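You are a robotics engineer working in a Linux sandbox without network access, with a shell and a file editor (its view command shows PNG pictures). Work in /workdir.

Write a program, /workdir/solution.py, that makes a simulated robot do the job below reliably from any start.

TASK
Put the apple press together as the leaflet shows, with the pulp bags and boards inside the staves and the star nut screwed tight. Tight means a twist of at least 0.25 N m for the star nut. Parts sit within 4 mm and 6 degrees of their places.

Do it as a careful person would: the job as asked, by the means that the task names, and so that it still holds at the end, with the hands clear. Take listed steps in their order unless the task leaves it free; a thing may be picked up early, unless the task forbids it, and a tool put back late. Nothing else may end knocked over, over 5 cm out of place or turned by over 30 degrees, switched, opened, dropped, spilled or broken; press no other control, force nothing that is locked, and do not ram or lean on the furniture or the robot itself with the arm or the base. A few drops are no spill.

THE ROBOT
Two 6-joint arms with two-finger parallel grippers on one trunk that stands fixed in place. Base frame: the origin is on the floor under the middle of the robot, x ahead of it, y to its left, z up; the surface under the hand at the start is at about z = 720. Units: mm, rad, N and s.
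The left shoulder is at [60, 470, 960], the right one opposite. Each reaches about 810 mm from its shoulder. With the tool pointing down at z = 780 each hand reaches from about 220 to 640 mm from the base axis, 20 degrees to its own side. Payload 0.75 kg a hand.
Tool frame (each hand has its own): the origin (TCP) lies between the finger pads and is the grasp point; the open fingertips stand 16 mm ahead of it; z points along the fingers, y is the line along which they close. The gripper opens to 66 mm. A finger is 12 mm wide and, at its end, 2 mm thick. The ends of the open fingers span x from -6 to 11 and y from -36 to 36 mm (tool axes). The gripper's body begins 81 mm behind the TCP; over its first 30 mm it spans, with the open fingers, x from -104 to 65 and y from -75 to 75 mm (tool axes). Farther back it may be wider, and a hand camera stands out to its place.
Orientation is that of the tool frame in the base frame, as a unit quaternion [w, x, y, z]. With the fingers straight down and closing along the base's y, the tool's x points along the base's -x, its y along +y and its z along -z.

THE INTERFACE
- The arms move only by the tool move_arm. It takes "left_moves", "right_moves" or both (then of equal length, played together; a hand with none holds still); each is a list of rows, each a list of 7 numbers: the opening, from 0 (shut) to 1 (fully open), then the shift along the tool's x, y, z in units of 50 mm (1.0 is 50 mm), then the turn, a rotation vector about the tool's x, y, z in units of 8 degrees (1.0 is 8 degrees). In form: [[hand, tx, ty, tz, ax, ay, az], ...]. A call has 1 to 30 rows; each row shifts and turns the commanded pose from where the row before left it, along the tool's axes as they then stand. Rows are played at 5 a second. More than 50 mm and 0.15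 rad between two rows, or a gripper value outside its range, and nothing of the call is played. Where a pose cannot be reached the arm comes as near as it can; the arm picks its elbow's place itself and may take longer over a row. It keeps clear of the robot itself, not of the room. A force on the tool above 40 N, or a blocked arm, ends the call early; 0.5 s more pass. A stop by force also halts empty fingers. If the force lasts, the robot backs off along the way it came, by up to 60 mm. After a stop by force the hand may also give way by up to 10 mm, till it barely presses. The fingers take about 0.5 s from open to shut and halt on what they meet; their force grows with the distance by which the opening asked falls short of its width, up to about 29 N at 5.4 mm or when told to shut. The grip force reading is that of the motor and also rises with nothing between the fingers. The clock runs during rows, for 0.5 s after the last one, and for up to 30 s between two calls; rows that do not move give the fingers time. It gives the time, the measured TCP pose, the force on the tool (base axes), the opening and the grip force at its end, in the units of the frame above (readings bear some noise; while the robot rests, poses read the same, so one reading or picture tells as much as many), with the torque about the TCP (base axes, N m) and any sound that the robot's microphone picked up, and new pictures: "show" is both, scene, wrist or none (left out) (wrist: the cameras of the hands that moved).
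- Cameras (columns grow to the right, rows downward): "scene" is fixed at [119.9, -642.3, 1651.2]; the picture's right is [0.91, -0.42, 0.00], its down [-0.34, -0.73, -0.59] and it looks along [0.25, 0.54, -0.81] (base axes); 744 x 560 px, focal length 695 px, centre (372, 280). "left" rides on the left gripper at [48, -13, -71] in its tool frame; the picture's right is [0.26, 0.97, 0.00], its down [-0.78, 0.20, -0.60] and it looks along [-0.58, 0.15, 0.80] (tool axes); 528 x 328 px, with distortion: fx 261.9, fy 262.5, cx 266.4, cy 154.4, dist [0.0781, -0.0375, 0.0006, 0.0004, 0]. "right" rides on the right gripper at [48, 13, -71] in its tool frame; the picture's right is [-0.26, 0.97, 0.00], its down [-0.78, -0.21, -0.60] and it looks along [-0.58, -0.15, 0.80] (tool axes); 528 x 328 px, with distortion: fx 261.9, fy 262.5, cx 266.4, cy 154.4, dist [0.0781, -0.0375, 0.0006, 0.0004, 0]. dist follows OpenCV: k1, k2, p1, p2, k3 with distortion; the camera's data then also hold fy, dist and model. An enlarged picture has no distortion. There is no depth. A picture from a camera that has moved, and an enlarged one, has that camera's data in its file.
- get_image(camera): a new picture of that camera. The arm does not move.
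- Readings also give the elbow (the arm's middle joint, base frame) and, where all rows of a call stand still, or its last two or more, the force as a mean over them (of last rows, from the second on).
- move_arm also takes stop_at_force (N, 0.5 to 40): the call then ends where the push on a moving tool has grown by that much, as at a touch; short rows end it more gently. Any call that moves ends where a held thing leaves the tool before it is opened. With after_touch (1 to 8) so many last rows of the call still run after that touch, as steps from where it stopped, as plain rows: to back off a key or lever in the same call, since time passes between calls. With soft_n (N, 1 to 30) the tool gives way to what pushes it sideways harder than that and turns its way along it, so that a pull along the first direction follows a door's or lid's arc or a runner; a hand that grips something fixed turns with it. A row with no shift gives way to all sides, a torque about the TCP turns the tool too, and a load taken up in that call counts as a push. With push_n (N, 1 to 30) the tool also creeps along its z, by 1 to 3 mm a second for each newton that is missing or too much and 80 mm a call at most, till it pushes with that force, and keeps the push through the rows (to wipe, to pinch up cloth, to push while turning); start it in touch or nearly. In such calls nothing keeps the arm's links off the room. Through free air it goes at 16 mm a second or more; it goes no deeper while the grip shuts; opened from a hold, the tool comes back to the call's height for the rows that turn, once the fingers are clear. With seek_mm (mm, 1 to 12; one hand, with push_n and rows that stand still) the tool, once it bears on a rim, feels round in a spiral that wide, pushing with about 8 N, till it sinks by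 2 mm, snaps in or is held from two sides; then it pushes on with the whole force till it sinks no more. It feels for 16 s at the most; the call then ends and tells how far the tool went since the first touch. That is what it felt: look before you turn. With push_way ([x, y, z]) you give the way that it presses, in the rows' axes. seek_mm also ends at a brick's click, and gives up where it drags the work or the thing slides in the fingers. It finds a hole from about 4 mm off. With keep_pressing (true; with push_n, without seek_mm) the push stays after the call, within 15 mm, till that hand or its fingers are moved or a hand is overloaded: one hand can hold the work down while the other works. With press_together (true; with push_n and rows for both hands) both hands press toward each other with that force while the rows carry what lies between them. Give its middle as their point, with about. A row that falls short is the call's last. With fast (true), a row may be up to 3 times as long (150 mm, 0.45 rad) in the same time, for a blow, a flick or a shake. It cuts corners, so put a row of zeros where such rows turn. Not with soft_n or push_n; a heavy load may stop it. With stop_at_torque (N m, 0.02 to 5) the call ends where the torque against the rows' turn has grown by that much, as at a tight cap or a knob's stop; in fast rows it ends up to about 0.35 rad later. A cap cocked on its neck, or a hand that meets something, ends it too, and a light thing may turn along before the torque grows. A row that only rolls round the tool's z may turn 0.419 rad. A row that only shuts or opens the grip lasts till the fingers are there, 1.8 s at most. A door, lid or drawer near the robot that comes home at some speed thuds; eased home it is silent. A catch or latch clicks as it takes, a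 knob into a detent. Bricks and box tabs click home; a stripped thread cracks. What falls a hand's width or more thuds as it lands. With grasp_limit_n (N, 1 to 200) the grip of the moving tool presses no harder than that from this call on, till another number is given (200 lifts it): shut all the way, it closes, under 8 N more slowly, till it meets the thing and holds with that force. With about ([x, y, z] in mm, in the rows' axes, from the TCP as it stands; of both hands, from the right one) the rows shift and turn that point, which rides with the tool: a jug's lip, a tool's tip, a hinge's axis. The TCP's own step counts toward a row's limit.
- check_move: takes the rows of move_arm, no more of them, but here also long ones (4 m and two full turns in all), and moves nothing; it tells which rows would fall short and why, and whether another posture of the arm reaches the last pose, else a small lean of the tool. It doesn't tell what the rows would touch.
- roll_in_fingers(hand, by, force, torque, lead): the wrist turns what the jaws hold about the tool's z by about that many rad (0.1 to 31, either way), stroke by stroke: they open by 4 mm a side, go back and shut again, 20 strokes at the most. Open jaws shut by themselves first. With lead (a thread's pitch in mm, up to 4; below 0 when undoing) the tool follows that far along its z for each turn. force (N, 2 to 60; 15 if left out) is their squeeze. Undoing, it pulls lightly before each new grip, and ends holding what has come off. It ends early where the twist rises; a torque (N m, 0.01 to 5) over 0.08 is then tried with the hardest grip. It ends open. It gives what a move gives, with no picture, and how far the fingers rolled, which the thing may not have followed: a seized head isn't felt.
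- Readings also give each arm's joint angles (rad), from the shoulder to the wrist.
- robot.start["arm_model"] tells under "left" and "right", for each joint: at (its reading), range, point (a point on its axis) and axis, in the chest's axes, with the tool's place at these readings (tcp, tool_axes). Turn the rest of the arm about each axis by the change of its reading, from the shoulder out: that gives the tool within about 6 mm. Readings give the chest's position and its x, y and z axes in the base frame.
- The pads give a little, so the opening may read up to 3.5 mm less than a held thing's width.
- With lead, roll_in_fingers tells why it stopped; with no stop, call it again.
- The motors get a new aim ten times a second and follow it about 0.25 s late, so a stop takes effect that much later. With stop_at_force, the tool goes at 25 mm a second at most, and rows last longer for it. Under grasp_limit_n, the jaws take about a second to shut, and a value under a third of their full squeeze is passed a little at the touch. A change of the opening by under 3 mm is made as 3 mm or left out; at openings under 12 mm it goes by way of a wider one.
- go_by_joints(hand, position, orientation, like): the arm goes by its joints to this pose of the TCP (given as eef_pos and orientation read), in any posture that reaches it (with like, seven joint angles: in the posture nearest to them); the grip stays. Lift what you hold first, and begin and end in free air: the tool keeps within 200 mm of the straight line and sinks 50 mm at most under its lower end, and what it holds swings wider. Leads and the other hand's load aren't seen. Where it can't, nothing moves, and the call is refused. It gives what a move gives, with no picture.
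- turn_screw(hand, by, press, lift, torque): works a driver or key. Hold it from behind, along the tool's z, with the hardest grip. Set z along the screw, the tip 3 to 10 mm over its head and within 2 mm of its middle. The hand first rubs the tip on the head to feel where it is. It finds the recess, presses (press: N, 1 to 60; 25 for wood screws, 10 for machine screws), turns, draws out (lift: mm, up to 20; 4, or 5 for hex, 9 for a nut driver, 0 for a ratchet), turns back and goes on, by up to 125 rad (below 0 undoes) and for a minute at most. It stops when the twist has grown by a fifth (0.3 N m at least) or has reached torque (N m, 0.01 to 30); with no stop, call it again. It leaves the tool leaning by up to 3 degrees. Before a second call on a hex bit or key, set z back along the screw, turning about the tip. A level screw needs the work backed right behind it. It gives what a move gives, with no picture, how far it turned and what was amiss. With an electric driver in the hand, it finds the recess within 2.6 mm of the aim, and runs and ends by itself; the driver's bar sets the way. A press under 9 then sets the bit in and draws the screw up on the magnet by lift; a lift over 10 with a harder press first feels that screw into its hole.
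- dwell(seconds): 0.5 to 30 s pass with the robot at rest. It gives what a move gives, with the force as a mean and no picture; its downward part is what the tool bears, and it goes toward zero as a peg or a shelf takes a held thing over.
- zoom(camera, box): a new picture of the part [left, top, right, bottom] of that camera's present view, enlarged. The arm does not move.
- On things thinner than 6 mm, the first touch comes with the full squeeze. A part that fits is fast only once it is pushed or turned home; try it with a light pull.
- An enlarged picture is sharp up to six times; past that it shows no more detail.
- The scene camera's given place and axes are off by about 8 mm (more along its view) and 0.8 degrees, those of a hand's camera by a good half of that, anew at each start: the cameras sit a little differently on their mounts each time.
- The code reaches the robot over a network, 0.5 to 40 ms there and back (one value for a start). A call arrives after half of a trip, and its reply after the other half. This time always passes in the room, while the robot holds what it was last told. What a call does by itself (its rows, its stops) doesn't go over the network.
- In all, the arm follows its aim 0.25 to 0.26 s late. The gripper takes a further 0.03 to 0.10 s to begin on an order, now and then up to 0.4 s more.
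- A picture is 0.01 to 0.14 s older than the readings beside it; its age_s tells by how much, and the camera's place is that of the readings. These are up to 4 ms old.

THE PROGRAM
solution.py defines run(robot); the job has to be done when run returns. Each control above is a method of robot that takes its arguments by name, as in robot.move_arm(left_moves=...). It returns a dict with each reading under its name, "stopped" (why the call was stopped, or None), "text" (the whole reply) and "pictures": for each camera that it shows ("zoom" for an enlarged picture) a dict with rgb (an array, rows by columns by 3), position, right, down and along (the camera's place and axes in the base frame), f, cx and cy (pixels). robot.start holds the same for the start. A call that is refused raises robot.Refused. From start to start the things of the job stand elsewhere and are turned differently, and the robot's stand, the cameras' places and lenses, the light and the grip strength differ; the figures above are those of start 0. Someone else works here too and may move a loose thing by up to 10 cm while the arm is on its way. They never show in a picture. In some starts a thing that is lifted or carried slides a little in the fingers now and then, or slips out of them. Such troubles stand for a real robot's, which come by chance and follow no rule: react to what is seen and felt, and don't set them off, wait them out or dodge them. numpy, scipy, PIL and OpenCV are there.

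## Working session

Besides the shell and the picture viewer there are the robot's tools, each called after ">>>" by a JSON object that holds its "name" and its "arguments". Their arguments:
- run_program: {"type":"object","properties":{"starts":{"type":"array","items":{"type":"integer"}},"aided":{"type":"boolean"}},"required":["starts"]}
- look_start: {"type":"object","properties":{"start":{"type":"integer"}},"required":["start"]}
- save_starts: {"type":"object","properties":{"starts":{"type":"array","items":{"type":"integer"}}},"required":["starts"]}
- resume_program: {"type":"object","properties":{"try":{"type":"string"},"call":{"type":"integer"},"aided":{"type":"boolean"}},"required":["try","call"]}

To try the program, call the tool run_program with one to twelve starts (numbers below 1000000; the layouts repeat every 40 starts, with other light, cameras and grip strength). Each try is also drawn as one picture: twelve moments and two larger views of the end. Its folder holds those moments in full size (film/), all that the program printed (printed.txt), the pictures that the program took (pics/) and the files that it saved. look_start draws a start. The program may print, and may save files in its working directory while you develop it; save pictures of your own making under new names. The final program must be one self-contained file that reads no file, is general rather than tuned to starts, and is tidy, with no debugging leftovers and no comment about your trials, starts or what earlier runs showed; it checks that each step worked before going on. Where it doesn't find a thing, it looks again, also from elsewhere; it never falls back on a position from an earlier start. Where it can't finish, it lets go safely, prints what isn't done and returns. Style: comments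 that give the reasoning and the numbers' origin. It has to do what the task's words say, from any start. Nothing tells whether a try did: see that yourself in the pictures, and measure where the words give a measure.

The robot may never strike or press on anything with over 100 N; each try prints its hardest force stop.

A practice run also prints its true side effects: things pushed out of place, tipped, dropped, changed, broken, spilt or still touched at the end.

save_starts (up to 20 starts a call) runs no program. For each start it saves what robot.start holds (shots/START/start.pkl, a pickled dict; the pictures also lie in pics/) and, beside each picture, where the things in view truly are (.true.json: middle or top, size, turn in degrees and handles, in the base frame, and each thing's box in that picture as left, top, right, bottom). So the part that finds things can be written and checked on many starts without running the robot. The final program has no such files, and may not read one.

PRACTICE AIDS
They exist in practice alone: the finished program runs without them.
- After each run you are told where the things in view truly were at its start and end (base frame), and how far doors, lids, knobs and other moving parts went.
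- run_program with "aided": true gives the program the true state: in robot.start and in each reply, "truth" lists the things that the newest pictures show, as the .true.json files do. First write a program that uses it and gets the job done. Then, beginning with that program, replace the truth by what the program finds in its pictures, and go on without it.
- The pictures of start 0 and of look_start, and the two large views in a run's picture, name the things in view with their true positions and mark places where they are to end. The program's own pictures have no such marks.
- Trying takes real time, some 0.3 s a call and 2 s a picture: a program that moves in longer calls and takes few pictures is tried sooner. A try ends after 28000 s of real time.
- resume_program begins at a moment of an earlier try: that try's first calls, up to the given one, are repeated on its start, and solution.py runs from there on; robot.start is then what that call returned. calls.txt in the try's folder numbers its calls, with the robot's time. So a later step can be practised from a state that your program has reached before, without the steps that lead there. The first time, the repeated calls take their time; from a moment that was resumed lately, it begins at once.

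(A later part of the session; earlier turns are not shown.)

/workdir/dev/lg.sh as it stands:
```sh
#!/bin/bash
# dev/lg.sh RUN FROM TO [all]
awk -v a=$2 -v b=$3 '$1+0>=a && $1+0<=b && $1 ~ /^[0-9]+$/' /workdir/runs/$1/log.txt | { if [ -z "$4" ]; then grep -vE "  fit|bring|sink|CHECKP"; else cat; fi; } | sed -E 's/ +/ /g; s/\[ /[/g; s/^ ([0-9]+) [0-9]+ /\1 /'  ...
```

>>> {"name": "run_program", "arguments": {"starts": [40,41,42,43,44,45,46,47,48,49]}}

```text
start 40: the program ran to its end; ended at 1364 s after 1045 calls; force stops 0; side effects: none; picture: runs/075_start40/film.png
truly, at the start (base frame, mm): apple press pan middle [442.0, -40.0, 810.0], turned -90.0 degrees; oak stave middle [329.0, 339.0, 789.0], turned -88.0 degrees; oak stave middle [330.0, 295.0, 789.0], turned -88.0 degrees; oak stave middle [332.0, 251.0, 789.0], turned -88.0 degrees; oak stave middle [334.0, 207.0, 789.0], turned -88.0 degrees; oak stave middle [335.0, 163.0, 789.0], turned -88.0 degrees; oak stave middle [337.0, 119.0, 789.0], turned -88.0 degrees; oak stave middle [391.0, 341.0, 789.0], turned -88.0 degrees; oak stave middle [392.0, 297.0, 789.0], turned -88.0 degrees; oak stave middle [394.0, 253.0, 789.0], turned -88.0 degrees; oak stave middle [396.0, 209.0, 789.0], turned -88.0 degrees; oak stave middle [397.0, 165.0, 789.0], turned -88.0 degrees; oak stave middle [399.0, 121.0, 789.0], turned -88.0 degrees; basket hoop middle [513.0, 311.0, 751.0], turned 115.0 degrees; pulp bag middle [328.0, -243.0, 771.0], turned -90.0 degrees; half-round pressing board middle [521.0, -243.0, 737.0], turned -90.0 degrees
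truly, at the end (base frame, mm): apple press pan middle [442.0, -40.0, 810.0], turned -90.0 degrees; oak stave middle [423.0, 12.0, 810.0], turned -150.0 degrees; oak stave middle [506.0, -10.0, 810.0], turned 120.0 degrees; oak stave middle [514.0, -41.0, 810.0], turned -90.0 degrees; oak stave middle [484.0, 12.0, 810.0], turned 151.0 degrees; oak stave middle [453.0, -101.0, 810.0], turned 180.0 degrees; oak stave middle [484.0, -93.0, 810.0], turned -150.0 degrees; oak stave middle [423.0, -93.0, 810.0], turned 150.0 degrees; oak stave middle [392.0, -40.0, 810.0], turned 89.0 degrees; oak stave middle [401.0, -9.0, 810.0], turned 60.0 degrees; oak stave middle [453.0, 20.0, 810.0], turned 180.0 degrees; oak stave middle [506.0, -71.0, 810.0], turned -120.0 degrees; basket hoop middle [454.0, -41.0, 874.0], turned 90.0 degrees; pulp bag middle [424.0, -41.0, 792.0], turned 90.0 degrees; half-round pressing board middle [483.0, -39.0, 843.0], turned 90.0 degrees; pulp bag middle [481.0, -40.0, 792.0], turned -90.0 degrees
Making sure again: stopped in row 6 (right hand): the held thing left the tool; the commanded pose is now the measured one
A bag has slipped out of the fingers.
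Step done: bag
Making sure again: stopped in row 7 (right hand): the held thing left the tool; the commanded pose is now the measured one
A board has slipped out of the fingers.
Step done: board
Step done: stave
Step done: hoop
Step done: block
Step done: washer
Step done: nut
calls 1045 real 3010 cpu 135 undone:

start 41: the program ran to its end; ended at 1820 s after 1353 calls; force stops 0; side effects: none; picture: runs/075_start41/film.png
truly, at the start (base frame, mm): apple press pan middle [526.0, 7.0, 810.0], turned -86.0 degrees; oak stave middle [395.0, 393.0, 789.0], turned -89.0 degrees; oak stave middle [396.0, 349.0, 789.0], turned -89.0 degrees; oak stave middle [396.0, 305.0, 789.0], turned -89.0 degrees; oak stave middle [397.0, 261.0, 789.0], turned -89.0 degrees; oak stave middle [398.0, 217.0, 789.0], turned -89.0 degrees; oak stave middle [398.0, 173.0, 789.0], turned -89.0 degrees; oak stave middle [457.0, 394.0, 789.0], turned -89.0 degrees; oak stave middle [458.0, 350.0, 789.0], turned -89.0 degrees; oak stave middle [458.0, 306.0, 789.0], turned -89.0 degrees; oak stave middle [459.0, 262.0, 789.0], turned -89.0 degrees; oak stave middle [460.0, 218.0, 789.0], turned -89.0 degrees; oak stave middle [460.0, 174.0, 789.0], turned -89.0 degrees; basket hoop middle [568.0, 348.0, 751.0], turned 94.0 degrees; pulp bag middle [349.0, -199.0, 771.0], turned -55.0 degrees; half-round pressing board middle [571.0, -193.0, 737.0], turned -90.0 degrees
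truly, at the end (base frame, mm): apple press pan middle [526.0, 7.0, 810.0], turned -86.0 degrees; oak stave middle [591.0, -19.0, 810.0], turned 64.0 degrees; oak stave middle [503.0, 58.0, 810.0], turned -146.0 degrees; oak stave middle [571.0, -43.0, 810.0], turned -146.0 degrees; oak stave middle [588.0, 42.0, 810.0], turned 124.0 degrees; oak stave middle [598.0, 11.0, 810.0], turned -87.0 degrees; oak stave middle [541.0, -53.0, 810.0], turned -175.0 degrees; oak stave middle [476.0, 4.0, 810.0], turned 93.0 degrees; oak stave middle [533.0, 68.0, 810.0], turned -177.0 degrees; oak stave middle [482.0, 35.0, 810.0], turned 64.0 degrees; oak stave middle [510.0, -47.0, 810.0], turned 155.0 degrees; oak stave middle [487.0, -26.0, 810.0], turned 122.0 degrees; oak stave middle [564.0, 62.0, 810.0], turned 154.0 degrees; basket hoop middle [537.0, 8.0, 874.0], turned 94.0 degrees; pulp bag middle [566.0, 11.0, 792.0], turned -86.0 degrees; half-round pressing board middle [565.0, 9.0, 843.0], turned -87.0 degrees
Step done: bag
Step done: board
Step done: stave
Step done: hoop
Step done: block
Making sure again: stopped in row 7 (right hand): the held thing left the tool; the commanded pose is now the measured one
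A washer has slipped out of the fingers.
Step done: washer
Step done: nut
calls 1353 real 3834 cpu 248 undone:

start 42: the program ran to its end; ended at 1358 s after 1074 calls; force stops 0; side effects: none; picture: runs/075_start42/film.png
truly, at the start (base frame, mm): apple press pan middle [430.0, 71.0, 810.0], turned -85.0 degrees; oak stave middle [272.0, 440.0, 789.0], turned -90.0 degrees; oak stave middle [272.0, 396.0, 789.0], turned -90.0 degrees; oak stave middle [272.0, 352.0, 789.0], turned -90.0 degrees; oak stave middle [272.0, 308.0, 789.0], turned -90.0 degrees; oak stave middle [272.0, 264.0, 789.0], turned -90.0 degrees; oak stave middle [272.0, 220.0, 789.0], turned -90.0 degrees; oak stave middle [334.0, 440.0, 789.0], turned -90.0 degrees; oak stave middle [334.0, 396.0, 789.0], turned -90.0 degrees; oak stave middle [334.0, 352.0, 789.0], turned -90.0 degrees; oak stave middle [334.0, 308.0, 789.0], turned -90.0 degrees; oak stave middle [334.0, 264.0, 789.0], turned -90.0 degrees; oak stave middle [334.0, 220.0, 789.0], turned -90.0 degrees; basket hoop middle [460.0, 404.0, 751.0], turned -70.0 degrees; pulp bag middle [278.0, -143.0, 771.0], turned -90.0 degrees; half-round pressing board middle [480.0, -191.0, 737.0], turned 12.0 degrees
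truly, at the end (base frame, mm): apple press pan middle [440.0, 78.0, 810.0], turned -93.0 degrees; oak stave middle [447.0, 16.0, 810.0], turned 175.0 degrees; oak stave middle [418.0, 27.0, 810.0], turned 148.0 degrees; oak stave middle [424.0, 132.0, 810.0], turned -153.0 degrees; oak stave middle [484.0, 128.0, 810.0], turned -33.0 degrees; oak stave middle [505.0, 105.0, 810.0], turned -63.0 degrees; oak stave middle [478.0, 23.0, 810.0], turned -153.0 degrees; oak stave middle [454.0, 138.0, 810.0], turned 177.0 degrees; oak stave middle [390.0, 81.0, 810.0], turned -94.0 degrees; oak stave middle [397.0, 50.0, 810.0], turned -64.0 degrees; oak stave middle [401.0, 111.0, 810.0], turned 57.0 degrees; oak stave middle [512.0, 74.0, 810.0], turned -94.0 degrees; oak stave middle [502.0, 44.0, 810.0], turned 57.0 degrees; basket hoop middle [452.0, 77.0, 874.0], turned -94.0 degrees; pulp bag middle [479.0, 76.0, 792.0], turned -94.0 degrees; half-round pressing board middle [480.0, 77.0, 843.0], turned -94.0 degrees
Step done: bag
Making sure again: stopped in row 5 (right hand): the held thing left the tool; the commanded pose is now the measured one
A board has slipped out of the fingers.
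Step done: board
Step done: stave
Step done: hoop
Step done: block
Step done: washer
Step done: nut
calls 1074 real 3039 cpu 163 undone:

start 43: the program ran to its end; ended at 1391 s after 1152 calls; force stops 0; side effects: none; picture: runs/075_start43/film.png
truly, at the start (base frame, mm): apple press pan middle [463.0, 28.0, 810.0], turned -94.0 degrees; oak stave middle [323.0, 394.0, 789.0], turned -87.0 degrees; oak stave middle [326.0, 350.0, 789.0], turned -87.0 degrees; oak stave middle [328.0, 306.0, 789.0], turned -87.0 degrees; oak stave middle [330.0, 262.0, 789.0], turned -87.0 degrees; oak stave middle [333.0, 218.0, 789.0], turned -87.0 degrees; oak stave middle [335.0, 174.0, 789.0], turned -87.0 degrees; oak stave middle [385.0, 397.0, 789.0], turned -87.0 degrees; oak stave middle [387.0, 353.0, 789.0], turned -87.0 degrees; oak stave middle [390.0, 309.0, 789.0], turned -87.0 degrees; oak stave middle [392.0, 265.0, 789.0], turned -87.0 degrees; oak stave middle [394.0, 221.0, 789.0], turned -87.0 degrees; oak stave middle [397.0, 177.0, 789.0], turned -87.0 degrees; basket hoop middle [526.0, 306.0, 751.0], turned -163.0 degrees; pulp bag middle [326.0, -146.0, 771.0], turned 52.0 degrees; half-round pressing board middle [443.0, -269.0, 737.0], turned -162.0 degrees
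truly, at the end (base frame, mm): apple press pan middle [462.0, 27.0, 810.0], turned -95.0 degrees; oak stave middle [467.0, -34.0, 810.0], turned -6.0 degrees; oak stave middle [508.0, 77.0, 810.0], turned -35.0 degrees; oak stave middle [534.0, 21.0, 810.0], turned -95.0 degrees; oak stave middle [528.0, 52.0, 810.0], turned -64.0 degrees; oak stave middle [498.0, -29.0, 810.0], turned -155.0 degrees; oak stave middle [522.0, -9.0, 810.0], turned -125.0 degrees; oak stave middle [423.0, 62.0, 810.0], turned 55.0 degrees; oak stave middle [447.0, 82.0, 810.0], turned -155.0 degrees; oak stave middle [412.0, 31.0, 810.0], turned -95.0 degrees; oak stave middle [417.0, 1.0, 810.0], turned -65.0 degrees; oak stave middle [438.0, -23.0, 810.0], turned -35.0 degrees; basket hoop middle [474.0, 26.0, 874.0], turned 85.0 degrees; pulp bag middle [445.0, 30.0, 792.0], turned 84.0 degrees; half-round pressing board middle [443.0, 29.0, 843.0], turned 85.0 degrees; half-round pressing board middle [502.0, 24.0, 843.0], turned -95.0 degrees
Step done: bag
Step done: board
Step done: stave
Step done: hoop
Step done: block
Step done: washer
Step done: nut
Making sure again: a nut is not where it was
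Making sure again: a nut is not where it was
calls 1152 real 3198 cpu 146 undone:

start 44: the program ran to its end; ended at 1351 s after 1045 calls; force stops 0; side effects: none; picture: runs/075_start44/film.png
truly, at the start (base frame, mm): apple press pan middle [432.0, -140.0, 810.0], turned -80.0 degrees; oak stave middle [323.0, 248.0, 789.0], turned -93.0 degrees; oak stave middle [321.0, 204.0, 789.0], turned -93.0 degrees; oak stave middle [318.0, 160.0, 789.0], turned -93.0 degrees; oak stave middle [316.0, 116.0, 789.0], turned -93.0 degrees; oak stave middle [314.0, 72.0, 789.0], turned -93.0 degrees; oak stave middle [311.0, 28.0, 789.0], turned -93.0 degrees; oak stave middle [385.0, 245.0, 789.0], turned -93.0 degrees; oak stave middle [383.0, 201.0, 789.0], turned -93.0 degrees; oak stave middle [380.0, 157.0, 789.0], turned -93.0 degrees; oak stave middle [378.0, 113.0, 789.0], turned -93.0 degrees; oak stave middle [376.0, 69.0, 789.0], turned -93.0 degrees; oak stave middle [373.0, 25.0, 789.0], turned -93.0 degrees; basket hoop middle [498.0, 156.0, 751.0], turned 98.0 degrees; pulp bag middle [328.0, -345.0, 771.0], turned -90.0 degrees; half-round pressing board middle [500.0, -326.0, 737.0], turned -69.0 degrees
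truly, at the end (base frame, mm): apple press pan middle [432.0, -140.0, 810.0], turned -80.0 degrees; oak stave middle [383.0, -150.0, 810.0], turned 101.0 degrees; oak stave middle [463.0, -81.0, 810.0], turned -20.0 degrees; oak stave middle [503.0, -128.0, 810.0], turned -81.0 degrees; oak stave middle [500.0, -159.0, 810.0], turned -110.0 degrees; oak stave middle [396.0, -178.0, 810.0], turned -51.0 degrees; oak stave middle [404.0, -92.0, 810.0], turned -140.0 degrees; oak stave middle [386.0, -118.0, 810.0], turned 71.0 degrees; oak stave middle [490.0, -99.0, 810.0], turned 130.0 degrees; oak stave middle [432.0, -78.0, 810.0], turned -171.0 degrees; oak stave middle [454.0, -198.0, 810.0], turned -170.0 degrees; oak stave middle [422.0, -195.0, 810.0], turned -19.0 degrees; oak stave middle [482.0, -185.0, 810.0], turned 41.0 degrees; basket hoop middle [445.0, -139.0, 874.0], turned 100.0 degrees; pulp bag middle [470.0, -133.0, 792.0], turned -79.0 degrees; half-round pressing board middle [414.0, -143.0, 843.0], turned 101.0 degrees
Step done: bag
Step done: board
Step done: stave
Step done: hoop
Step done: block
Step done: washer
Step done: nut
calls 1045 real 3020 cpu 140 undone:

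start 45: the program ran to its end; ended at 1210 s after 971 calls; force stops 0; side effects: none; picture: runs/075_start45/film.png
truly, at the start (base frame, mm): apple press pan middle [316.0, -97.0, 810.0], turned -88.0 degrees; oak stave middle [227.0, 286.0, 789.0], turned -92.0 degrees; oak stave middle [225.0, 242.0, 789.0], turned -92.0 degrees; oak stave middle [224.0, 198.0, 789.0], turned -92.0 degrees; oak stave middle [222.0, 154.0, 789.0], turned -92.0 degrees; oak stave middle [220.0, 110.0, 789.0], turned -92.0 degrees; oak stave middle [218.0, 67.0, 789.0], turned -92.0 degrees; oak stave middle [289.0, 284.0, 789.0], turned -92.0 degrees; oak stave middle [287.0, 240.0, 789.0], turned -92.0 degrees; oak stave middle [286.0, 196.0, 789.0], turned -92.0 degrees; oak stave middle [284.0, 152.0, 789.0], turned -92.0 degrees; oak stave middle [282.0, 108.0, 789.0], turned -92.0 degrees; oak stave middle [280.0, 64.0, 789.0], turned -92.0 degrees; basket hoop middle [452.0, 237.0, 751.0], turned -172.0 degrees; pulp bag middle [229.0, -237.0, 771.0], turned -173.0 degrees; half-round pressing board middle [421.0, -293.0, 737.0], turned -90.0 degrees
truly, at the end (base frame, mm): apple press pan middle [316.0, -97.0, 810.0], turned -88.0 degrees; oak stave middle [379.0, -65.0, 810.0], turned 122.0 degrees; oak stave middle [325.0, -36.0, 810.0], turned -179.0 degrees; oak stave middle [356.0, -43.0, 810.0], turned 151.0 degrees; oak stave middle [328.0, -157.0, 810.0], turned -179.0 degrees; oak stave middle [298.0, -150.0, 810.0], turned 152.0 degrees; oak stave middle [381.0, -126.0, 810.0], turned -118.0 degrees; oak stave middle [266.0, -98.0, 810.0], turned 91.0 degrees; oak stave middle [275.0, -129.0, 810.0], turned 122.0 degrees;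 oak stave middle [274.0, -67.0, 810.0], turned 61.0 degrees; oak stave middle [295.0, -45.0, 810.0], turned 31.0 degrees; oak stave middle [388.0, -96.0, 810.0], turned 92.0 degrees; oak stave middle [358.0, -149.0, 810.0], turned -149.0 degrees; basket hoop middle [328.0, -96.0, 874.0], turned 91.0 degrees; pulp bag middle [296.0, -97.0, 792.0], turned 93.0 degrees; half-round pressing board middle [356.0, -96.0, 843.0], turned -88.0 degrees
Step done: bag
Step done: board
Step done: stave
Step done: hoop
Step done: block
Step done: washer
Step done: nut
calls 971 real 2792 cpu 114 undone:

start 46: the program ran to its end; ended at 582 s after 369 calls; force stops 1, the hardest at 40 N; side effects: none; picture: runs/075_start46/film.png
truly, at the start (base frame, mm): apple press pan middle [535.0, 58.0, 810.0], turned 108.0 degrees; oak stave middle [472.0, 447.0, 789.0], turned -85.0 degrees; oak stave middle [476.0, 404.0, 789.0], turned -85.0 degrees; oak stave middle [480.0, 360.0, 789.0], turned -85.0 degrees; oak stave middle [484.0, 316.0, 789.0], turned -85.0 degrees; oak stave middle [488.0, 272.0, 789.0], turned -85.0 degrees; oak stave middle [492.0, 228.0, 789.0], turned -85.0 degrees; oak stave middle [534.0, 453.0, 789.0], turned -85.0 degrees; oak stave middle [538.0, 409.0, 789.0], turned -85.0 degrees; oak stave middle [542.0, 365.0, 789.0], turned -85.0 degrees; oak stave middle [546.0, 322.0, 789.0], turned -85.0 degrees; oak stave middle [550.0, 278.0, 789.0], turned -85.0 degrees; oak stave middle [554.0, 234.0, 789.0], turned -85.0 degrees; basket hoop middle [642.0, 325.0, 751.0], turned -174.0 degrees; pulp bag middle [475.0, -147.0, 771.0], turned -92.0 degrees; half-round pressing board middle [675.0, -139.0, 737.0], turned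 85.0 degrees
truly, at the end (base frame, mm): apple press pan middle [535.0, 58.0, 810.0], turned 108.0 degrees; oak stave middle [472.0, 447.0, 789.0], turned -85.0 degrees; oak stave middle [476.0, 404.0, 789.0], turned -85.0 degrees; oak stave middle [480.0, 360.0, 789.0], turned -85.0 degrees; oak stave middle [484.0, 316.0, 789.0], turned -85.0 degrees; oak stave middle [488.0, 272.0, 789.0], turned -85.0 degrees; oak stave middle [492.0, 228.0, 789.0], turned -85.0 degrees; oak stave middle [534.0, 453.0, 789.0], turned -85.0 degrees; oak stave middle [538.0, 409.0, 789.0], turned -85.0 degrees; oak stave middle [542.0, 365.0, 789.0], turned -85.0 degrees; oak stave middle [546.0, 322.0, 789.0], turned -85.0 degrees; oak stave middle [550.0, 278.0, 789.0], turned -85.0 degrees; oak stave middle [554.0, 234.0, 789.0], turned -85.0 degrees; basket hoop middle [642.0, 325.0, 751.0], turned -174.0 degrees; pulp bag middle [497.0, 43.0, 792.0], turned 109.0 degrees; half-round pressing board middle [553.0, 64.0, 843.0], turned -72.0 degrees
Making sure again: stopped in row 5 (left hand): the force on the tool passed its limit at 40 N (the readings are from after the stop); the commanded pose is now the measured one
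Step done: bag
Trying another way: no way was found to move a board
Trying another way: no way was found to move a board
Trying another way: no way was found to move a board
Trying another way: no way was found to move a board
Trying another way: no way was found to move a board
Trying another way: no way was found to move a board
Trying another way: no way was found to move a board
Trying another way: no way was found to move a board
Trying another way: no way was found to move a board
Trying another way: no way was found to move a board
Trying another way: no way was found to move a board
Trying another way: no way was found to move a board
Trying another way: no way was found to move a board
Trying another way: no way was found to move a board
Trying another way: no way was found to move a board
Trying another way: no way was found to move a board
Trying another way: no way was found to move a board
Trying another way: no way was found to move a board
Trying another way: no way was found to move a board
Trying another way: no way was found to move a board
Trying another way: no way was found to move a board
Trying another way: no way was found to move a board
Trying another way: no way was found to move a board
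Trying another way: no way was found to move a board
Trying another way: no way was found to move a board
FAILED <run_path>.Stuck: a board would not go into its place
calls 369 real 1293 cpu 340 undone: put in 1 x board, put in 12 x stave, put in 1 x hoop, put in 1 x block, put in 1 x washer, put in 1 x nut, screw the nut tight

start 47: the program ran to its end; ended at 294 s after 144 calls; force stops 0; side effects: none; picture: runs/075_start47/film.png
truly, at the start (base frame, mm): apple press pan middle [475.0, 73.0, 810.0], turned -85.0 degrees; oak stave middle [372.0, 440.0, 789.0], turned -90.0 degrees; oak stave middle [372.0, 396.0, 789.0], turned -90.0 degrees; oak stave middle [372.0, 352.0, 789.0], turned -90.0 degrees; oak stave middle [372.0, 308.0, 789.0], turned -90.0 degrees; oak stave middle [372.0, 264.0, 789.0], turned -90.0 degrees; oak stave middle [372.0, 220.0, 789.0], turned -90.0 degrees; oak stave middle [434.0, 440.0, 789.0], turned -90.0 degrees; oak stave middle [434.0, 396.0, 789.0], turned -90.0 degrees; oak stave middle [434.0, 352.0, 789.0], turned -90.0 degrees; oak stave middle [434.0, 308.0, 789.0], turned -90.0 degrees; oak stave middle [434.0, 264.0, 789.0], turned -90.0 degrees; oak stave middle [434.0, 220.0, 789.0], turned -90.0 degrees; basket hoop middle [555.0, 407.0, 751.0], turned 18.0 degrees; pulp bag middle [351.0, -83.0, 771.0], turned 0.0 degrees; half-round pressing board middle [574.0, -141.0, 737.0], turned -87.0 degrees
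truly, at the end (base frame, mm): apple press pan middle [475.0, 73.0, 810.0], turned -85.0 degrees; oak stave middle [372.0, 440.0, 789.0], turned -90.0 degrees; oak stave middle [372.0, 396.0, 789.0], turned -90.0 degrees; oak stave middle [372.0, 352.0, 789.0], turned -90.0 degrees; oak stave middle [372.0, 308.0, 789.0], turned -90.0 degrees; oak stave middle [372.0, 264.0, 789.0], turned -90.0 degrees; oak stave middle [372.0, 220.0, 789.0], turned -90.0 degrees; oak stave middle [434.0, 440.0, 789.0], turned -90.0 degrees; oak stave middle [434.0, 396.0, 789.0], turned -90.0 degrees; oak stave middle [434.0, 352.0, 789.0], turned -90.0 degrees; oak stave middle [434.0, 308.0, 789.0], turned -90.0 degrees; oak stave middle [434.0, 264.0, 789.0], turned -90.0 degrees; oak stave middle [434.0, 220.0, 789.0], turned -90.0 degrees; basket hoop middle [555.0, 407.0, 751.0], turned 18.0 degrees; pulp bag middle [352.0, -20.0, 741.0], turned -4.0 degrees; half-round pressing board middle [574.0, -141.0, 737.0], turned -87.0 degrees
Making sure again: stopped in row 6 (left hand): the held thing left the tool; the commanded pose is now the measured one
A bag has slipped out of the fingers.
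Trying another way: no way was found to move a bag
Trying another way: no way was found to move a bag
Trying another way: no way was found to move a bag
Trying another way: no way was found to move a bag
Trying another way: no way was found to move a bag
Trying another way: no way was found to move a bag
Trying another way: no way was found to move a bag
Trying another way: no way was found to move a bag
Trying another way: no way was found to move a bag
Trying another way: no way was found to move a bag
Trying another way: no way was found to move a bag
Trying another way: no way was found to move a bag
Trying another way: no way was found to move a bag
Trying another way: no way was found to move a bag
Trying another way: no way was found to move a bag
Trying another way: no way was found to move a bag
Trying another way: no way was found to move a bag
Trying another way: no way was found to move a bag
Trying another way: no way was found to move a bag
Trying another way: no way was found to move a bag
Trying another way: no way was found to move a bag
Trying another way: no way was found to move a bag
Trying another way: no way was found to move a bag
Trying another way: no way was found to move a bag
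FAILED <run_path>.Stuck: a bag would not go into its place
calls 144 real 773 cpu 286 undone: put in 2 x bag, put in 2 x board, put in 12 x stave, put in 1 x hoop, put in 1 x block, put in 1 x washer, put in 1 x nut, screw the nut tight

start 48: the program ran to its end; ended at 1336 s after 1090 calls; force stops 0; side effects: none; picture: runs/075_start48/film.png
truly, at the start (base frame, mm): apple press pan middle [430.0, -51.0, 810.0], turned -1.0 degrees; oak stave middle [374.0, 338.0, 789.0], turned -90.0 degrees; oak stave middle [373.0, 294.0, 789.0], turned -90.0 degrees; oak stave middle [373.0, 250.0, 789.0], turned -90.0 degrees; oak stave middle [373.0, 206.0, 789.0], turned -90.0 degrees; oak stave middle [372.0, 162.0, 789.0], turned -90.0 degrees; oak stave middle [372.0, 118.0, 789.0], turned -90.0 degrees; oak stave middle [436.0, 337.0, 789.0], turned -90.0 degrees; oak stave middle [435.0, 293.0, 789.0], turned -90.0 degrees; oak stave middle [435.0, 249.0, 789.0], turned -90.0 degrees; oak stave middle [435.0, 205.0, 789.0], turned -90.0 degrees; oak stave middle [434.0, 161.0, 789.0], turned -90.0 degrees; oak stave middle [434.0, 117.0, 789.0], turned -90.0 degrees; basket hoop middle [580.0, 247.0, 751.0], turned 167.0 degrees; pulp bag middle [355.0, -226.0, 771.0], turned 33.0 degrees; half-round pressing board middle [579.0, -248.0, 737.0], turned -92.0 degrees
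truly, at the end (base frame, mm): apple press pan middle [430.0, -51.0, 810.0], turned -1.0 degrees; oak stave middle [431.0, 21.0, 810.0], turned -2.0 degrees; oak stave middle [401.0, 14.0, 810.0], turned 28.0 degrees; oak stave middle [462.0, 12.0, 810.0], turned -31.0 degrees; oak stave middle [484.0, -10.0, 810.0], turned -62.0 degrees; oak stave middle [430.0, -101.0, 810.0], turned 180.0 degrees; oak stave middle [460.0, -93.0, 810.0], turned -151.0 degrees; oak stave middle [370.0, -38.0, 810.0], turned -91.0 degrees; oak stave middle [491.0, -41.0, 810.0], turned 89.0 degrees; oak stave middle [400.0, -92.0, 810.0], turned -31.0 degrees; oak stave middle [377.0, -69.0, 810.0], turned -61.0 degrees; oak stave middle [483.0, -72.0, 810.0], turned 58.0 degrees; oak stave middle [379.0, -8.0, 810.0], turned -121.0 degrees; basket hoop middle [433.0, -39.0, 874.0], turned 179.0 degrees; pulp bag middle [431.0, -69.0, 792.0], turned 180.0 degrees; half-round pressing board middle [432.0, -11.0, 843.0], turned -1.0 degrees
Step done: bag
Step done: board
Step done: stave
Making sure again: stopped in row 8 (left hand): the held thing left the tool; the commanded pose is now the measured one
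A hoop has slipped out of the fingers.
Step done: hoop
Step done: block
Step done: washer
Step done: nut
calls 1090 real 3045 cpu 164 undone:

start 49: the program ran to its end; ended at 1352 s after 1112 calls; force stops 0; side effects: none; picture: runs/075_start49/film.png
truly, at the start (base frame, mm): apple press pan middle [447.0, 114.0, 810.0], turned -83.0 degrees; oak stave middle [313.0, 486.0, 789.0], turned -89.0 degrees; oak stave middle [314.0, 442.0, 789.0], turned -89.0 degrees; oak stave middle [315.0, 398.0, 789.0], turned -89.0 degrees; oak stave middle [315.0, 354.0, 789.0], turned -89.0 degrees; oak stave middle [316.0, 310.0, 789.0], turned -89.0 degrees; oak stave middle [317.0, 266.0, 789.0], turned -89.0 degrees; oak stave middle [375.0, 487.0, 789.0], turned -89.0 degrees; oak stave middle [376.0, 443.0, 789.0], turned -89.0 degrees; oak stave middle [377.0, 399.0, 789.0], turned -89.0 degrees; oak stave middle [377.0, 355.0, 789.0], turned -89.0 degrees; oak stave middle [378.0, 311.0, 789.0], turned -89.0 degrees; oak stave middle [379.0, 267.0, 789.0], turned -89.0 degrees; basket hoop middle [495.0, 467.0, 751.0], turned 165.0 degrees; pulp bag middle [328.0, -93.0, 771.0], turned -90.0 degrees; half-round pressing board middle [530.0, -144.0, 737.0], turned -75.0 degrees
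truly, at the end (base frame, mm): apple press pan middle [446.0, 114.0, 810.0], turned -83.0 degrees; oak stave middle [480.0, 172.0, 810.0], turned -22.0 degrees; oak stave middle [505.0, 152.0, 810.0], turned -53.0 degrees; oak stave middle [465.0, 55.0, 810.0], turned -173.0 degrees; oak stave middle [517.0, 123.0, 810.0], turned 97.0 degrees; oak stave middle [494.0, 67.0, 810.0], turned -142.0 degrees; oak stave middle [514.0, 92.0, 810.0], turned -111.0 degrees; oak stave middle [449.0, 175.0, 810.0], turned -173.0 degrees; oak stave middle [420.0, 163.0, 810.0], turned 38.0 degrees; oak stave middle [401.0, 139.0, 810.0], turned -112.0 degrees; oak stave middle [396.0, 108.0, 810.0], turned -83.0 degrees; oak stave middle [409.0, 79.0, 810.0], turned -53.0 degrees; oak stave middle [434.0, 59.0, 810.0], turned 158.0 degrees; basket hoop middle [459.0, 114.0, 874.0], turned -82.0 degrees; half-round pressing board middle [486.0, 120.0, 843.0], turned -83.0 degrees; pulp bag middle [429.0, 110.0, 792.0], turned 97.0 degrees
Step done: bag
Step done: board
Step done: stave
Step done: hoop
Step done: block
Step done: washer
Step done: nut
calls 1112 real 3050 cpu 158 undone:
```

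```bash
cd /workdir; dev/lg.sh 075_start46 100 400 | grep -v "^.*candidates" | head -70; echo; dev/lg.sh 075_start47 95 400 | head -40; grep -h EXPECT runs/075_*/log.txt
```

```text
101 confirm ['hoop', 'bag', 'bag', 'block', 'nut', 'washer', 'board', 'board'] false: ['board']
105 confirm ['board'] false: []
105 pan [522.53 60.01 822.01] z 720.01 lean 0.04 yaw 108.74
105 leaflet [897.79 41.65 850.22] z 721.59 lean 0.13 yaw 3.95
105 rack's board [510.41 346.37 733.67] z 728.67 lean 0.07 yaw 5.55
105 work board [571.68 -212.91 724.43] z 719.93 lean 0.02 yaw -2.06
105 hoop [638.77 333.51 751.41] z 728.91 lean 0.21 yaw 6.25
105 bag [474.01 -142.78 771.57] z 729.14 lean 0.14 yaw -92.16
105 bag [458.97 -306.86 771.47] z 728.88 lean 0.21 yaw -119.17
105 block [574.11 -128.23 743.17] z 728.92 lean 0.11 yaw 0.02
105 nut [567.94 -400.04 733.83] z 719.83 lean 0.07 yaw 9.78
105 washer [565.74 -202.79 734.97] z 728.97 lean 0.05 yaw -1.01
105 board [712.31 -279.69 734.3 ] z 720.43 lean 12.45 yaw 75.08
105 board [672.9 -132.04 736.92] z 728.93 lean 0.06 yaw 85.20
105 left off [0.24 0.85 -0.61 -2.74 2.39 0.3 ] base [0.46 0.69 0.13] cast [-0.05 0.04]
105 right off [-1.25 -0.61 0.6 5.22 -0.74 0.96] base [0.11 -1.37 -0.76] cast [-0.03 0.04]
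105 order bag6 bag0
105 plan bag6 right [458.97 -306.86 771.47] -> station [397.6 152.37 720. ] cost 1.89 tilt 48 w 41.00 way [0. 0. 36.]
117 take True width 41.00 of 41.00
129 arrive True off [0.79 -0.64 5.03] [-0.03 -0.38 -0.15] grasp off 0.6 mm 1.3 deg
135 deliver True off [0.31 0.08 0.26] [0.06 -0.26 -0.36]
139 plan bag6 left [426.9 148.73 762.5 ] -> bag6 [522.49 59.43 750.01] cost 1.21 tilt 16 w 37.65 way [23.71 8.02 44.98]
149 take True width 39.00 of 37.65
149 CLOSE to other arm right [2.69 40. ]
162 arrive True off [-0.88 -0.54 23.1 ] [-0.07 0.11 0.18] grasp off 0.5 mm 0.7 deg
163 enter True off [-0.14 -2.53 5.42] [-0.26 0.35 -0.1 ] F [1.8 -1.2 -0.5]
169 deliver True off [-0.17 -1. 1.83] [-0.18 -0.02 -0.02]
172 FILLED bag6 misfit 1.4 mm 0.1 deg
172 plan bag0 right [474.01 -142.78 771.57] -> station [478.11 -105.49 729. ] cost 0.05 tilt 0 w 41.00 way [0. 0. 36.]
181 take True width 41.00 of 41.00
193 arrive True off [-1.17 1.41 5.3 ] [-0.1 0.92 -0.23] grasp off 1.5 mm 1.2 deg
199 deliver True off [-0.22 1.51 1.01] [0.04 0.22 -0.14]
203 plan bag0 left [456.81 -127.75 771.5 ] -> bag0 [522.77 59.71 750.02] cost 2.93 tilt 32 w 37.65 way [-23.64 -7.98 45.03]
215 take True width 38.50 of 37.65
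220 STOP move_arm stopped in row 5 (left hand): the force on the tool passed its limit at 40 N (the readings are from after the stop); the commanded pose is now the measured one
222 plan bag0 left held -> station [459.5 223.68 720. ] cost 0.72 tilt 32 w 39.50 way [0. 0. 36.]
228 arrive False off [-6.84 1.9 35.97] [0.41 5.83 0.53] grasp off 1.0 mm 6.2 deg
228 deliver False off [-6.84 1.9 35.97] [0.41 5.83 0.53]
228 plan bag0 left held -> bag0 [522.83 59.74 750.06] cost 2.06 tilt 26 w 39.50 way [-23.62 -8. 45.03]
241 arrive True off [-0.77 0.88 22.87] [0.25 0.02 0.17] grasp off 0.4 mm 0.6 deg
242 enter True off [-0.04 1.81 8.71] [0.12 -0.11 -0.05] F [0.2 0.4 0.1]
247 deliver True off [-0.83 2.58 -0.65] [0.26 0.03 -0.24]
250 FILLED bag0 misfit 2.1 mm 0.0 deg
250 order board6 board0
260 make True right board cost 0.23 w 25.56 end [643.18 -351.94 734.3 ] lean 12.45 axis [0.21 0.02 0.98] F [2.9 0.4 -4.7]
260 LOST board [643.18 -351.94 734.3 ] 
267 identify -0.56 board
267 examine False board at [643.18 -351.94 734.3 ] -> [643.66 -352.25 734.01] up [-0.06 0.19 0.98]
277 cover 5
277 blobs board [array([713., -282., 728.]), array([693., -292., 798.]), array([663., -462., 918.])]
283 identify 1.64 board
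283 examine True board at [715.35 -283.86 730.22] -> [714.03 -283.44 735.23] up [-0.02 0.36 0.93]
283 FOUND board [714.03 -283.44 735.23] lean 21.32
294 make True right board cost 0.40 w 20.86 end [621.21 -217.65 736.92] lean 0.06 axis [-0. 0. 1.] F [5.5 1. -3.9]
294 LOST board [621.21 -217.65 736.92] 
301 identify 1.50 board
301 examine True board at [621.21 -217.65 736.92] -> [623.64 -208.95 736.83] up [-0.01 0. 1. ]
301 FOUND board [623.64 -208.95 736.83] lean 0.33
301 plan board6 right [623.64 -208.95 736.83] -> station [466.86 -117.28 729. ] cost 2.67 tilt 32 w 44.00 way [0. 0. 36.]
311 take True width 42.80 of 44.00
321 arrive True off [0.44 1.07 7.14] [0.3 -0.02 -0.16] grasp off 0.4 mm 1.8 deg
327 deliver True off [0.06 1.38 -0.27] [0.62 0.06 -0.34]
330 plan board6 left [482.69 -90.38 737. ] -> board6 [522.86 59.89 835.34] cost 2.86 tilt 48 w 42.35 way [23.71 8.04 26.96]
342 take True width 40.80 of 42.35
350 arrive False off [1.98 25.11 28.35] [-0.18 -0.65 -4.82] grasp off 3.3 mm 4.3 deg
350 deliver False off [1.98 25.11 28.35] [-0.18 -0.65 -4.82]
350 plan board6 left held -> board6 [522.88 59.78 835.28] cost 1.00 tilt 48 w 41.80 way [23.72 8.05 26.96]
359 arrive True off [-0.36 1.12 5.23] [0.35 -0.16 0.04] grasp off 0.3 mm 0.2 deg
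364 deliver True off [-1.5 0.12 -0.68] [0.07 0.05 -1. ]
367 FILLED board6 misfit 0.5 mm 0.8 deg

97 confirm ['hoop', 'bag', 'bag', 'block', 'washer', 'board', 'board'] false: ['bag']
97 candidates bag 0.22 (338,-410) l7 | 0.19 (357,-412) l5 | 0.12 (381,-113) l3 | 0.02 (390,-83) l2
97 candidates bag 0.31 (357,-404) l90 | 0.17 (336,-402) l90 | 0.15 (326,-381) l95 | 0.02 (331,-69) l94
97 candidates bag 0.26 (357,-422) l91 | 0.17 (333,-401) l90 | 0.13 (326,-374) l95 | 0.06 (331,-66) l94
97 candidates bag 0.25 (355,-404) l84 | 0.16 (336,-402) l89 | 0.12 (326,-374) l95 | 0.06 (330,-71) l90
97 blobs bag [array([357., -409., 778.]), array([317., -389., 858.]), array([637., 501., 858.])]
103 identify 1.55 bag
103 examine True bag at [356.63 -409.42 778. ] -> [364.55 -430.16 740.34] up [-0. 1. -0.01]
103 candidates nut 0.14 (480,-386) l1 | 0.02 (521,142) l2 | 0.01 (529,151) l1 | 0.01 (492,470) l1
103 candidates nut 0.57 (475,-380) l54 | 0.12 (486,-383) l54 | 0.04 (522,153) l53 | 0.00 (569,92) l54
103 candidates nut 0.14 (476,-376) l91 | 0.07 (449,456) l92 | 0.07 (462,455) l94 | 0.02 (523,156) l87
103 candidates nut 0.10 (488,-374) l176 | 0.04 (518,149) l179 | 0.01 (537,162) l179 | 0.01 (517,167) l178
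103 blobs nut [array([477., -379., 738.]), array([457., -359., 778.]), array([547., 151., 728.])]
109 identify 1.35 nut
109 examine True nut at [474.92 -380.09 743.32] -> [477.57 -382.62 740.15] up [0. 0.8 0.6]
109 pan [486.94 69.35 822.03] z 720.03 lean 0.01 yaw -85.35
109 leaflet [812.93 50.48 849.86] z 721.30 lean 0.20 yaw 16.49
109 rack's board [407.01 325.66 733.43] z 728.43 lean 0.06 yaw -0.37
109 work board [483.45 -216.78 724.3 ] z 719.80 lean 0.04 yaw 2.40
109 hoop [560.04 402.39 751.52] z 729.02 lean 0.07 yaw 17.26
109 bag [351.33 -86.33 770.73] z 728.32 lean 0.20 yaw -0.81
109 block [480.85 -110.47 743.14] z 728.89 lean 0.06 yaw -0.61
109 washer [482.17 -217.07 734.96] z 728.96 lean 0.03 yaw 0.00
109 board [365.92 -239.21 736.86] z 728.88 lean 0.07 yaw -18.23
109 board [575.02 -146.72 734.76] z 725.29 lean 2.90 yaw -87.85
109 bag [364.55 -430.16 740.34] z 711.12 lean 90.38 yaw -163.04
109 nut [477.57 -382.62 740.15] z 731.82 lean 53.47 yaw 21.67
109 left off [0.17 -0.1 -0.42 1.33 -1.06 0.7 ] base [-0.49 0.48 -3.04] cast [0.02 -0.02]
109 right off [0.11 -0.28 0.34 -1.91 0.56 -1.16] base [0.6 0.09 -0.54] cast [0.02 0.01]
109 order bag0 bag6
109 plan bag0 left [351.33 -86.33 770.73] -> bag0 [486.94 69.36 750.03] cost 5.75 tilt 32 w 37.65 way [24.92 2.02 45. ]
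120 STOP move_arm stopped in row 6 (left hand): the held thing left the tool; the commanded pose is now the measured one
121 LOST bag [350.5 -86.13 799.99] held
121 let go of nothing, width 0.00
136 cover 6
136 candidates bag 0.07 (329,-42) l5 | 0.05 (308,-20) l5 | 0.05 (335,-0) l3 | 0.04 (353,-31) l4
136 candidates bag 0.40 (356,-24) l89 | 0.35 (368,-25) l90 | 0.26 (355,-28) l91 | 0.10 (332,2) l95
136 candidates bag 0.67 (354,-24) l90 | 0.19 (349,-55) l95 | 0.15 (384,-27) l91 | 0.13 (332,10) l95
136 candidates bag 0.61 (352,-24) l91 | 0.20 (355,-50) l95 | 0.16 (332,6) l85 | 0.10 (393,-32) l88
136 blobs bag [array([361., -36., 758.]), array([301., 4., 888.]), array([291., -26., 808.])]
 695   905 EXPECT left 8.11 of 12
 714   927 EXPECT left 8.75 of 12
 120     0 EXPECT left 10.27 of 12
 152   266 EXPECT right 7.90 of 12
 751     0 EXPECT left 8.19 of 12
 676   834 EXPECT right 7.71 of 12
```

```bash
cd /workdir; dev/lg.sh 075_start42 930 1100 | tail -75 | cut -c1-170; echo; dev/lg.sh 075_start43 1000 1200 | grep -v "wind -1\|wind 4 " | tail -60 | cut -c1-170
```

```text
989 wind 4 got 3.5 F [-1.6 0.1 2. ] T [-0.03 0.14 0.04] w 49.10 []
990 wind 4 got 4.4 F [-3. 3. 1.] T [0.41 -0.17 0.04] w 49.10 []
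991 wind 4 got 3.6 F [-1.4 1.3 -0.1] T [0.01 0.07 0.05] w 49.10 []
992 wind 4 got 4.1 F [-6.6 7.9 -2. ] T [0.29 -0.33 0.05] w 49.10 []
993 wind 4 got 3.6 F [-6.4 6. -4.1] T [-0.01 0.06 0.06] w 49.10 []
994 wind 4 got 4.0 F [-3.2 3.7 1.5] T [0.3 -0.23 0.01] w 49.10 []
995 wind 4 got 4.2 F [-3.3 1.6 -1.2] T [0.44 -0.26 0.09] w 49.10 []
996 wind 4 got 4.3 F [-5.2 4.2 -0.3] T [0.55 -0.02 0.04] w 49.10 []
997 wind 4 got 3.9 F [-15.9 15.3 -1.6] T [0.1 -0.37 0.02] w 49.10 []
998 wind 4 got 3.8 F [-18.4 17.8 3.2] T [0.21 -0.33 0.04] w 49.10 []
999 wind 4 got 4.1 F [-13.9 15.3 2.5] T [0.26 -0.22 0.04] w 49.10 []
1000 1278 wind 4 got 4.1 F [-17.5 17.9 3.2] T [0.11 -0.38 0.08] w 49.10 []
1001 1279 wind 4 got 4.2 F [-17.9 18.1 4.2] T [0.08 -0.34 0.06] w 49.10 []
1002 1280 wind 4 got 3.8 F [-14.5 15.5 0.9] T [0.17 -0.21 0.1 ] w 49.10 []
1003 1281 wind 4 got 3.8 F [-15.2 15.7 2.2] T [0.23 -0.11 0.08] w 49.10 []
1004 1282 wind 4 got 3.8 F [-15.7 16.1 2.6] T [0.24 -0.19 0.09] w 49.10 []
1006 1288 wind -120 got -120.1 F [-6.8 9.6 -2. ] T [-0.15 -0.04 -0.03] w 65.90 []
1009 0 follow_nut 0.07 yaw 40.95 lean 0.29 pan [441.58 72.54] -84.36
1011 1290 wind 4 got 3.3 F [1.1 -0.8 0.9] T [-0.13 -0.09 0.07] w 49.10 []
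1012 1291 wind 4 got 4.3 F [2.4 -2.4 5.1] T [0.59 0.5 0.04] w 49.10 []
1013 1292 wind 4 got 3.1 F [0.3 -0.2 2.9] T [-0.06 0.01 0.07] w 49.10 []
1014 1293 wind 4 got 3.5 F [-2.9 2.4 0.7] T [0.23 -0.1 0.06] w 49.10 []
1015 1294 wind 4 got 3.1 F [-5.4 4.6 0. ] T [-0.1 -0.09 0.05] w 49.10 []
1016 1295 wind 4 got 3.8 F [-3.7 2.3 1. ] T [0.07 0.05 0.07] w 49.10 []
1017 1296 wind 4 got 3.4 F [-5.3 4.8 -0.6] T [-0.1 -0.06 0.05] w 49.10 []
1018 1297 wind 4 got 3.6 F [-6.4 5.3 -1.6] T [-0.16 -0.06 0.04] w 49.10 []
1019 1298 wind 4 got 3.7 F [-0.7 -0.3 5. ] T [0.32 0.32 0.03] w 49.10 []
1020 1299 wind 4 got 4.1 F [0.4 -1.3 4.9] T [0.62 0.28 0.07] w 49.10 []
1021 1300 wind 4 got 3.4 F [-0.4 -0.3 2.7] T [0.01 0.21 0.05] w 49.10 []
1022 1300 wind 4 got 4.0 F [-2.5 2.6 1.4] T [0.34 -0.11 0. ] w 49.10 []
1023 1301 wind 4 got 3.4 F [-4.4 3.7 -0.5] T [-0.07 0.07 0.05] w 49.10 []
1024 1302 wind 4 got 3.3 F [-8.7 8.3 -1.5] T [-0.16 -0.15 0.02] w 49.10 []
1025 1303 wind 4 got 4.0 F [-6.9 5.9 1.7] T [0.26 -0.22 0.04] w 49.10 []
1026 1304 wind 4 got 3.3 F [-4.4 4.9 0.8] T [-0.02 0.12 0.05] w 49.10 []
1027 1305 wind 4 got 4.0 F [-7.1 6.8 -1.6] T [0.23 -0.3 0.06] w 49.10 []
1028 1306 wind 4 got 3.9 F [-7. 6.8 -0.6] T [0.25 -0.25 0.03] w 49.10 []
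1029 1307 wind 4 got 3.3 F [-0.9 1.1 3.3] T [0.27 0.36 0.04] w 49.10 []
1030 1308 wind 4 got 3.3 F [-6.5 7.3 -4.5] T [-0.21 -0.06 0.05] w 49.10 []
1031 1309 wind 4 got 3.8 F [-6.7 6.6 -0.8] T [0.18 -0.33 0.02] w 49.10 []
1032 1310 wind 4 got 4.0 F [-10.8 10.5 -5.6] T [0.19 -0.34 0.06] w 49.10 []
1033 1311 wind 4 got 3.9 F [-15.2 16.7 -5.1] T [0.02 -0.3 0.08] w 49.10 []
1034 1312 wind 4 got 3.9 F [-14.2 15.4 3.9] T [0.4 -0.04 0.07] w 49.10 []
1035 1313 wind 4 got 3.7 F [-10.1 11.3 6.7] T [0.45 -0.03 0.01] w 49.10 []
1036 1314 wind 4 got 3.8 F [-11.8 12. 5. ] T [0.39 -0.09 0.05] w 49.10 []
1037 1315 wind 4 got 3.8 F [-15.2 16.5 2.6] T [0.05 -0.3 0.06] w 49.10 []
1038 1316 wind 4 got 3.6 F [-16.8 17.8 1.8] T [0.1 -0.36 0.07] w 49.10 []
1039 1317 wind 4 got 3.8 F [-16.5 17.3 2. ] T [-0.01 -0.32 0.04] w 49.10 []
1040 1318 wind 4 got 3.6 F [-12.3 13. 3.4] T [0.34 -0.06 0.1 ] w 49.10 []
1042 1323 wind -120 got -120.1 F [-8.1 10.5 -2.3] T [-0.04 -0.15 -0.05] w 65.90 []
1045 0 follow_nut -0.69 yaw 45.58 lean 0.38 pan [441.59 72.53] -84.36
1047 1326 wind 4 got 3.4 F [-7.4 6.3 -1.6] T [-0.09 -0.11 0.04] w 49.10 []
1048 1327 wind 4 got 3.6 F [-0.2 1. 4.5] T [0.1 0.32 -0.02] w 49.10 []
1049 1328 wind 4 got 3.2 F [-3.7 2.8 2.6] T [0.01 -0.08 0.08] w 49.10 []
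1050 1328 wind 4 got 3.8 F [-0.7 -0.1 5.8] T [0.19 0.39 0.02] w 49.10 []
1051 1329 wind 4 got 3.5 F [-1.8 0.1 5.9] T [0.3 0.31 0.01] w 49.10 []
1052 1330 wind 4 got 3.6 F [-1.1 0.5 5.4] T [0.23 0.31 0.04] w 49.10 []
1053 1331 wind 4 got 3.4 F [-1.3 0.8 4.4] T [0.17 0.31 0.05] w 49.10 []
1054 1332 wind 4 got 3.8 F [-1.8 0.6 5. ] T [0.3 0.35 0. ] w 49.10 []
1055 1333 wind 4 got 3.6 F [-1.5 1.2 6.1] T [0.28 0.35 0.03] w 49.10 []
1056 1334 wind 4 got 3.7 F [-0.4 0.8 4.2] T [0.28 0.37 0.03] w 49.10 []
1057 1335 wind 4 got 3.6 F [-1.9 2.2 5.3] T [0.32 0.34 0.04] w 49.10 []
1058 1336 wind 4 got 3.6 F [-3.4 2.9 5.2] T [0.43 0.02 0.01] w 49.10 []
1059 1337 wind 4 got 3.4 F [-2.4 1.7 5.7] T [0.31 0.28 0.05] w 49.10 []
1060 1338 wind 4 got 3.2 F [-3.3 3.4 5.3] T [0.37 0.25 0.11] w 49.10 []
1061 1339 wind 4 got 3.1 F [-2.8 3.1 6.3] T [0.39 0.21 0.12] w 49.10 []
1062 1340 wind 4 got 2.8 F [-2.2 2.7 5.5] T [0.33 0.28 0.17] w 49.10 []
1063 1340 wind 4 got 2.2 F [-3.2 2.3 5.5] T [0.38 0.26 0.24] w 49.10 []
1064 1341 wind 4 got 2.0 F [-2.8 2.6 5.5] T [0.44 0.23 0.25] w 49.10 []
1065 1342 wind 4 got 2.0 F [-4. 5.7 1.3] T [0.23 0.06 0.24] w 49.10 []
1066 1343 wind 4 got 1.2 F [-4.8 7.9 -1.7] T [0.11 -0.23 0.26] w 49.10 []
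1067 1344 wind 4 got 0.4 F [0. 4.5 4.1] T [0.27 0.25 0.35] w 49.10 []
1068 1345 wind 4 got -0.7 F [-7.1 8.8 -2.8] T [0.18 -0.06 0.59] w 49.10 []
1069 1346 wind 4 got -1.4 F [-2.5 5.1 -2.7] T [0.42 -0.02 0.69] w 49.10 []
1070 1347 let go of nothing, width 65.90
1072 1349 screw None

1035 0 follow_nut 0.94 yaw -162.86 lean 0.22 pan [478.29 25.23] -93.90
1071 0 follow_nut 0.72 yaw -162.91 lean 0.27 pan [478.3 25.23] -93.90
1107 0 follow_nut 0.42 yaw -162.77 lean 0.42 pan [478.31 25.23] -93.90
1143 0 follow_nut -0.23 yaw -159.74 lean 0.11 pan [478.31 25.23] -93.90
1148 1380 let go of nothing, width 66.00
1150 1383 screw None
```

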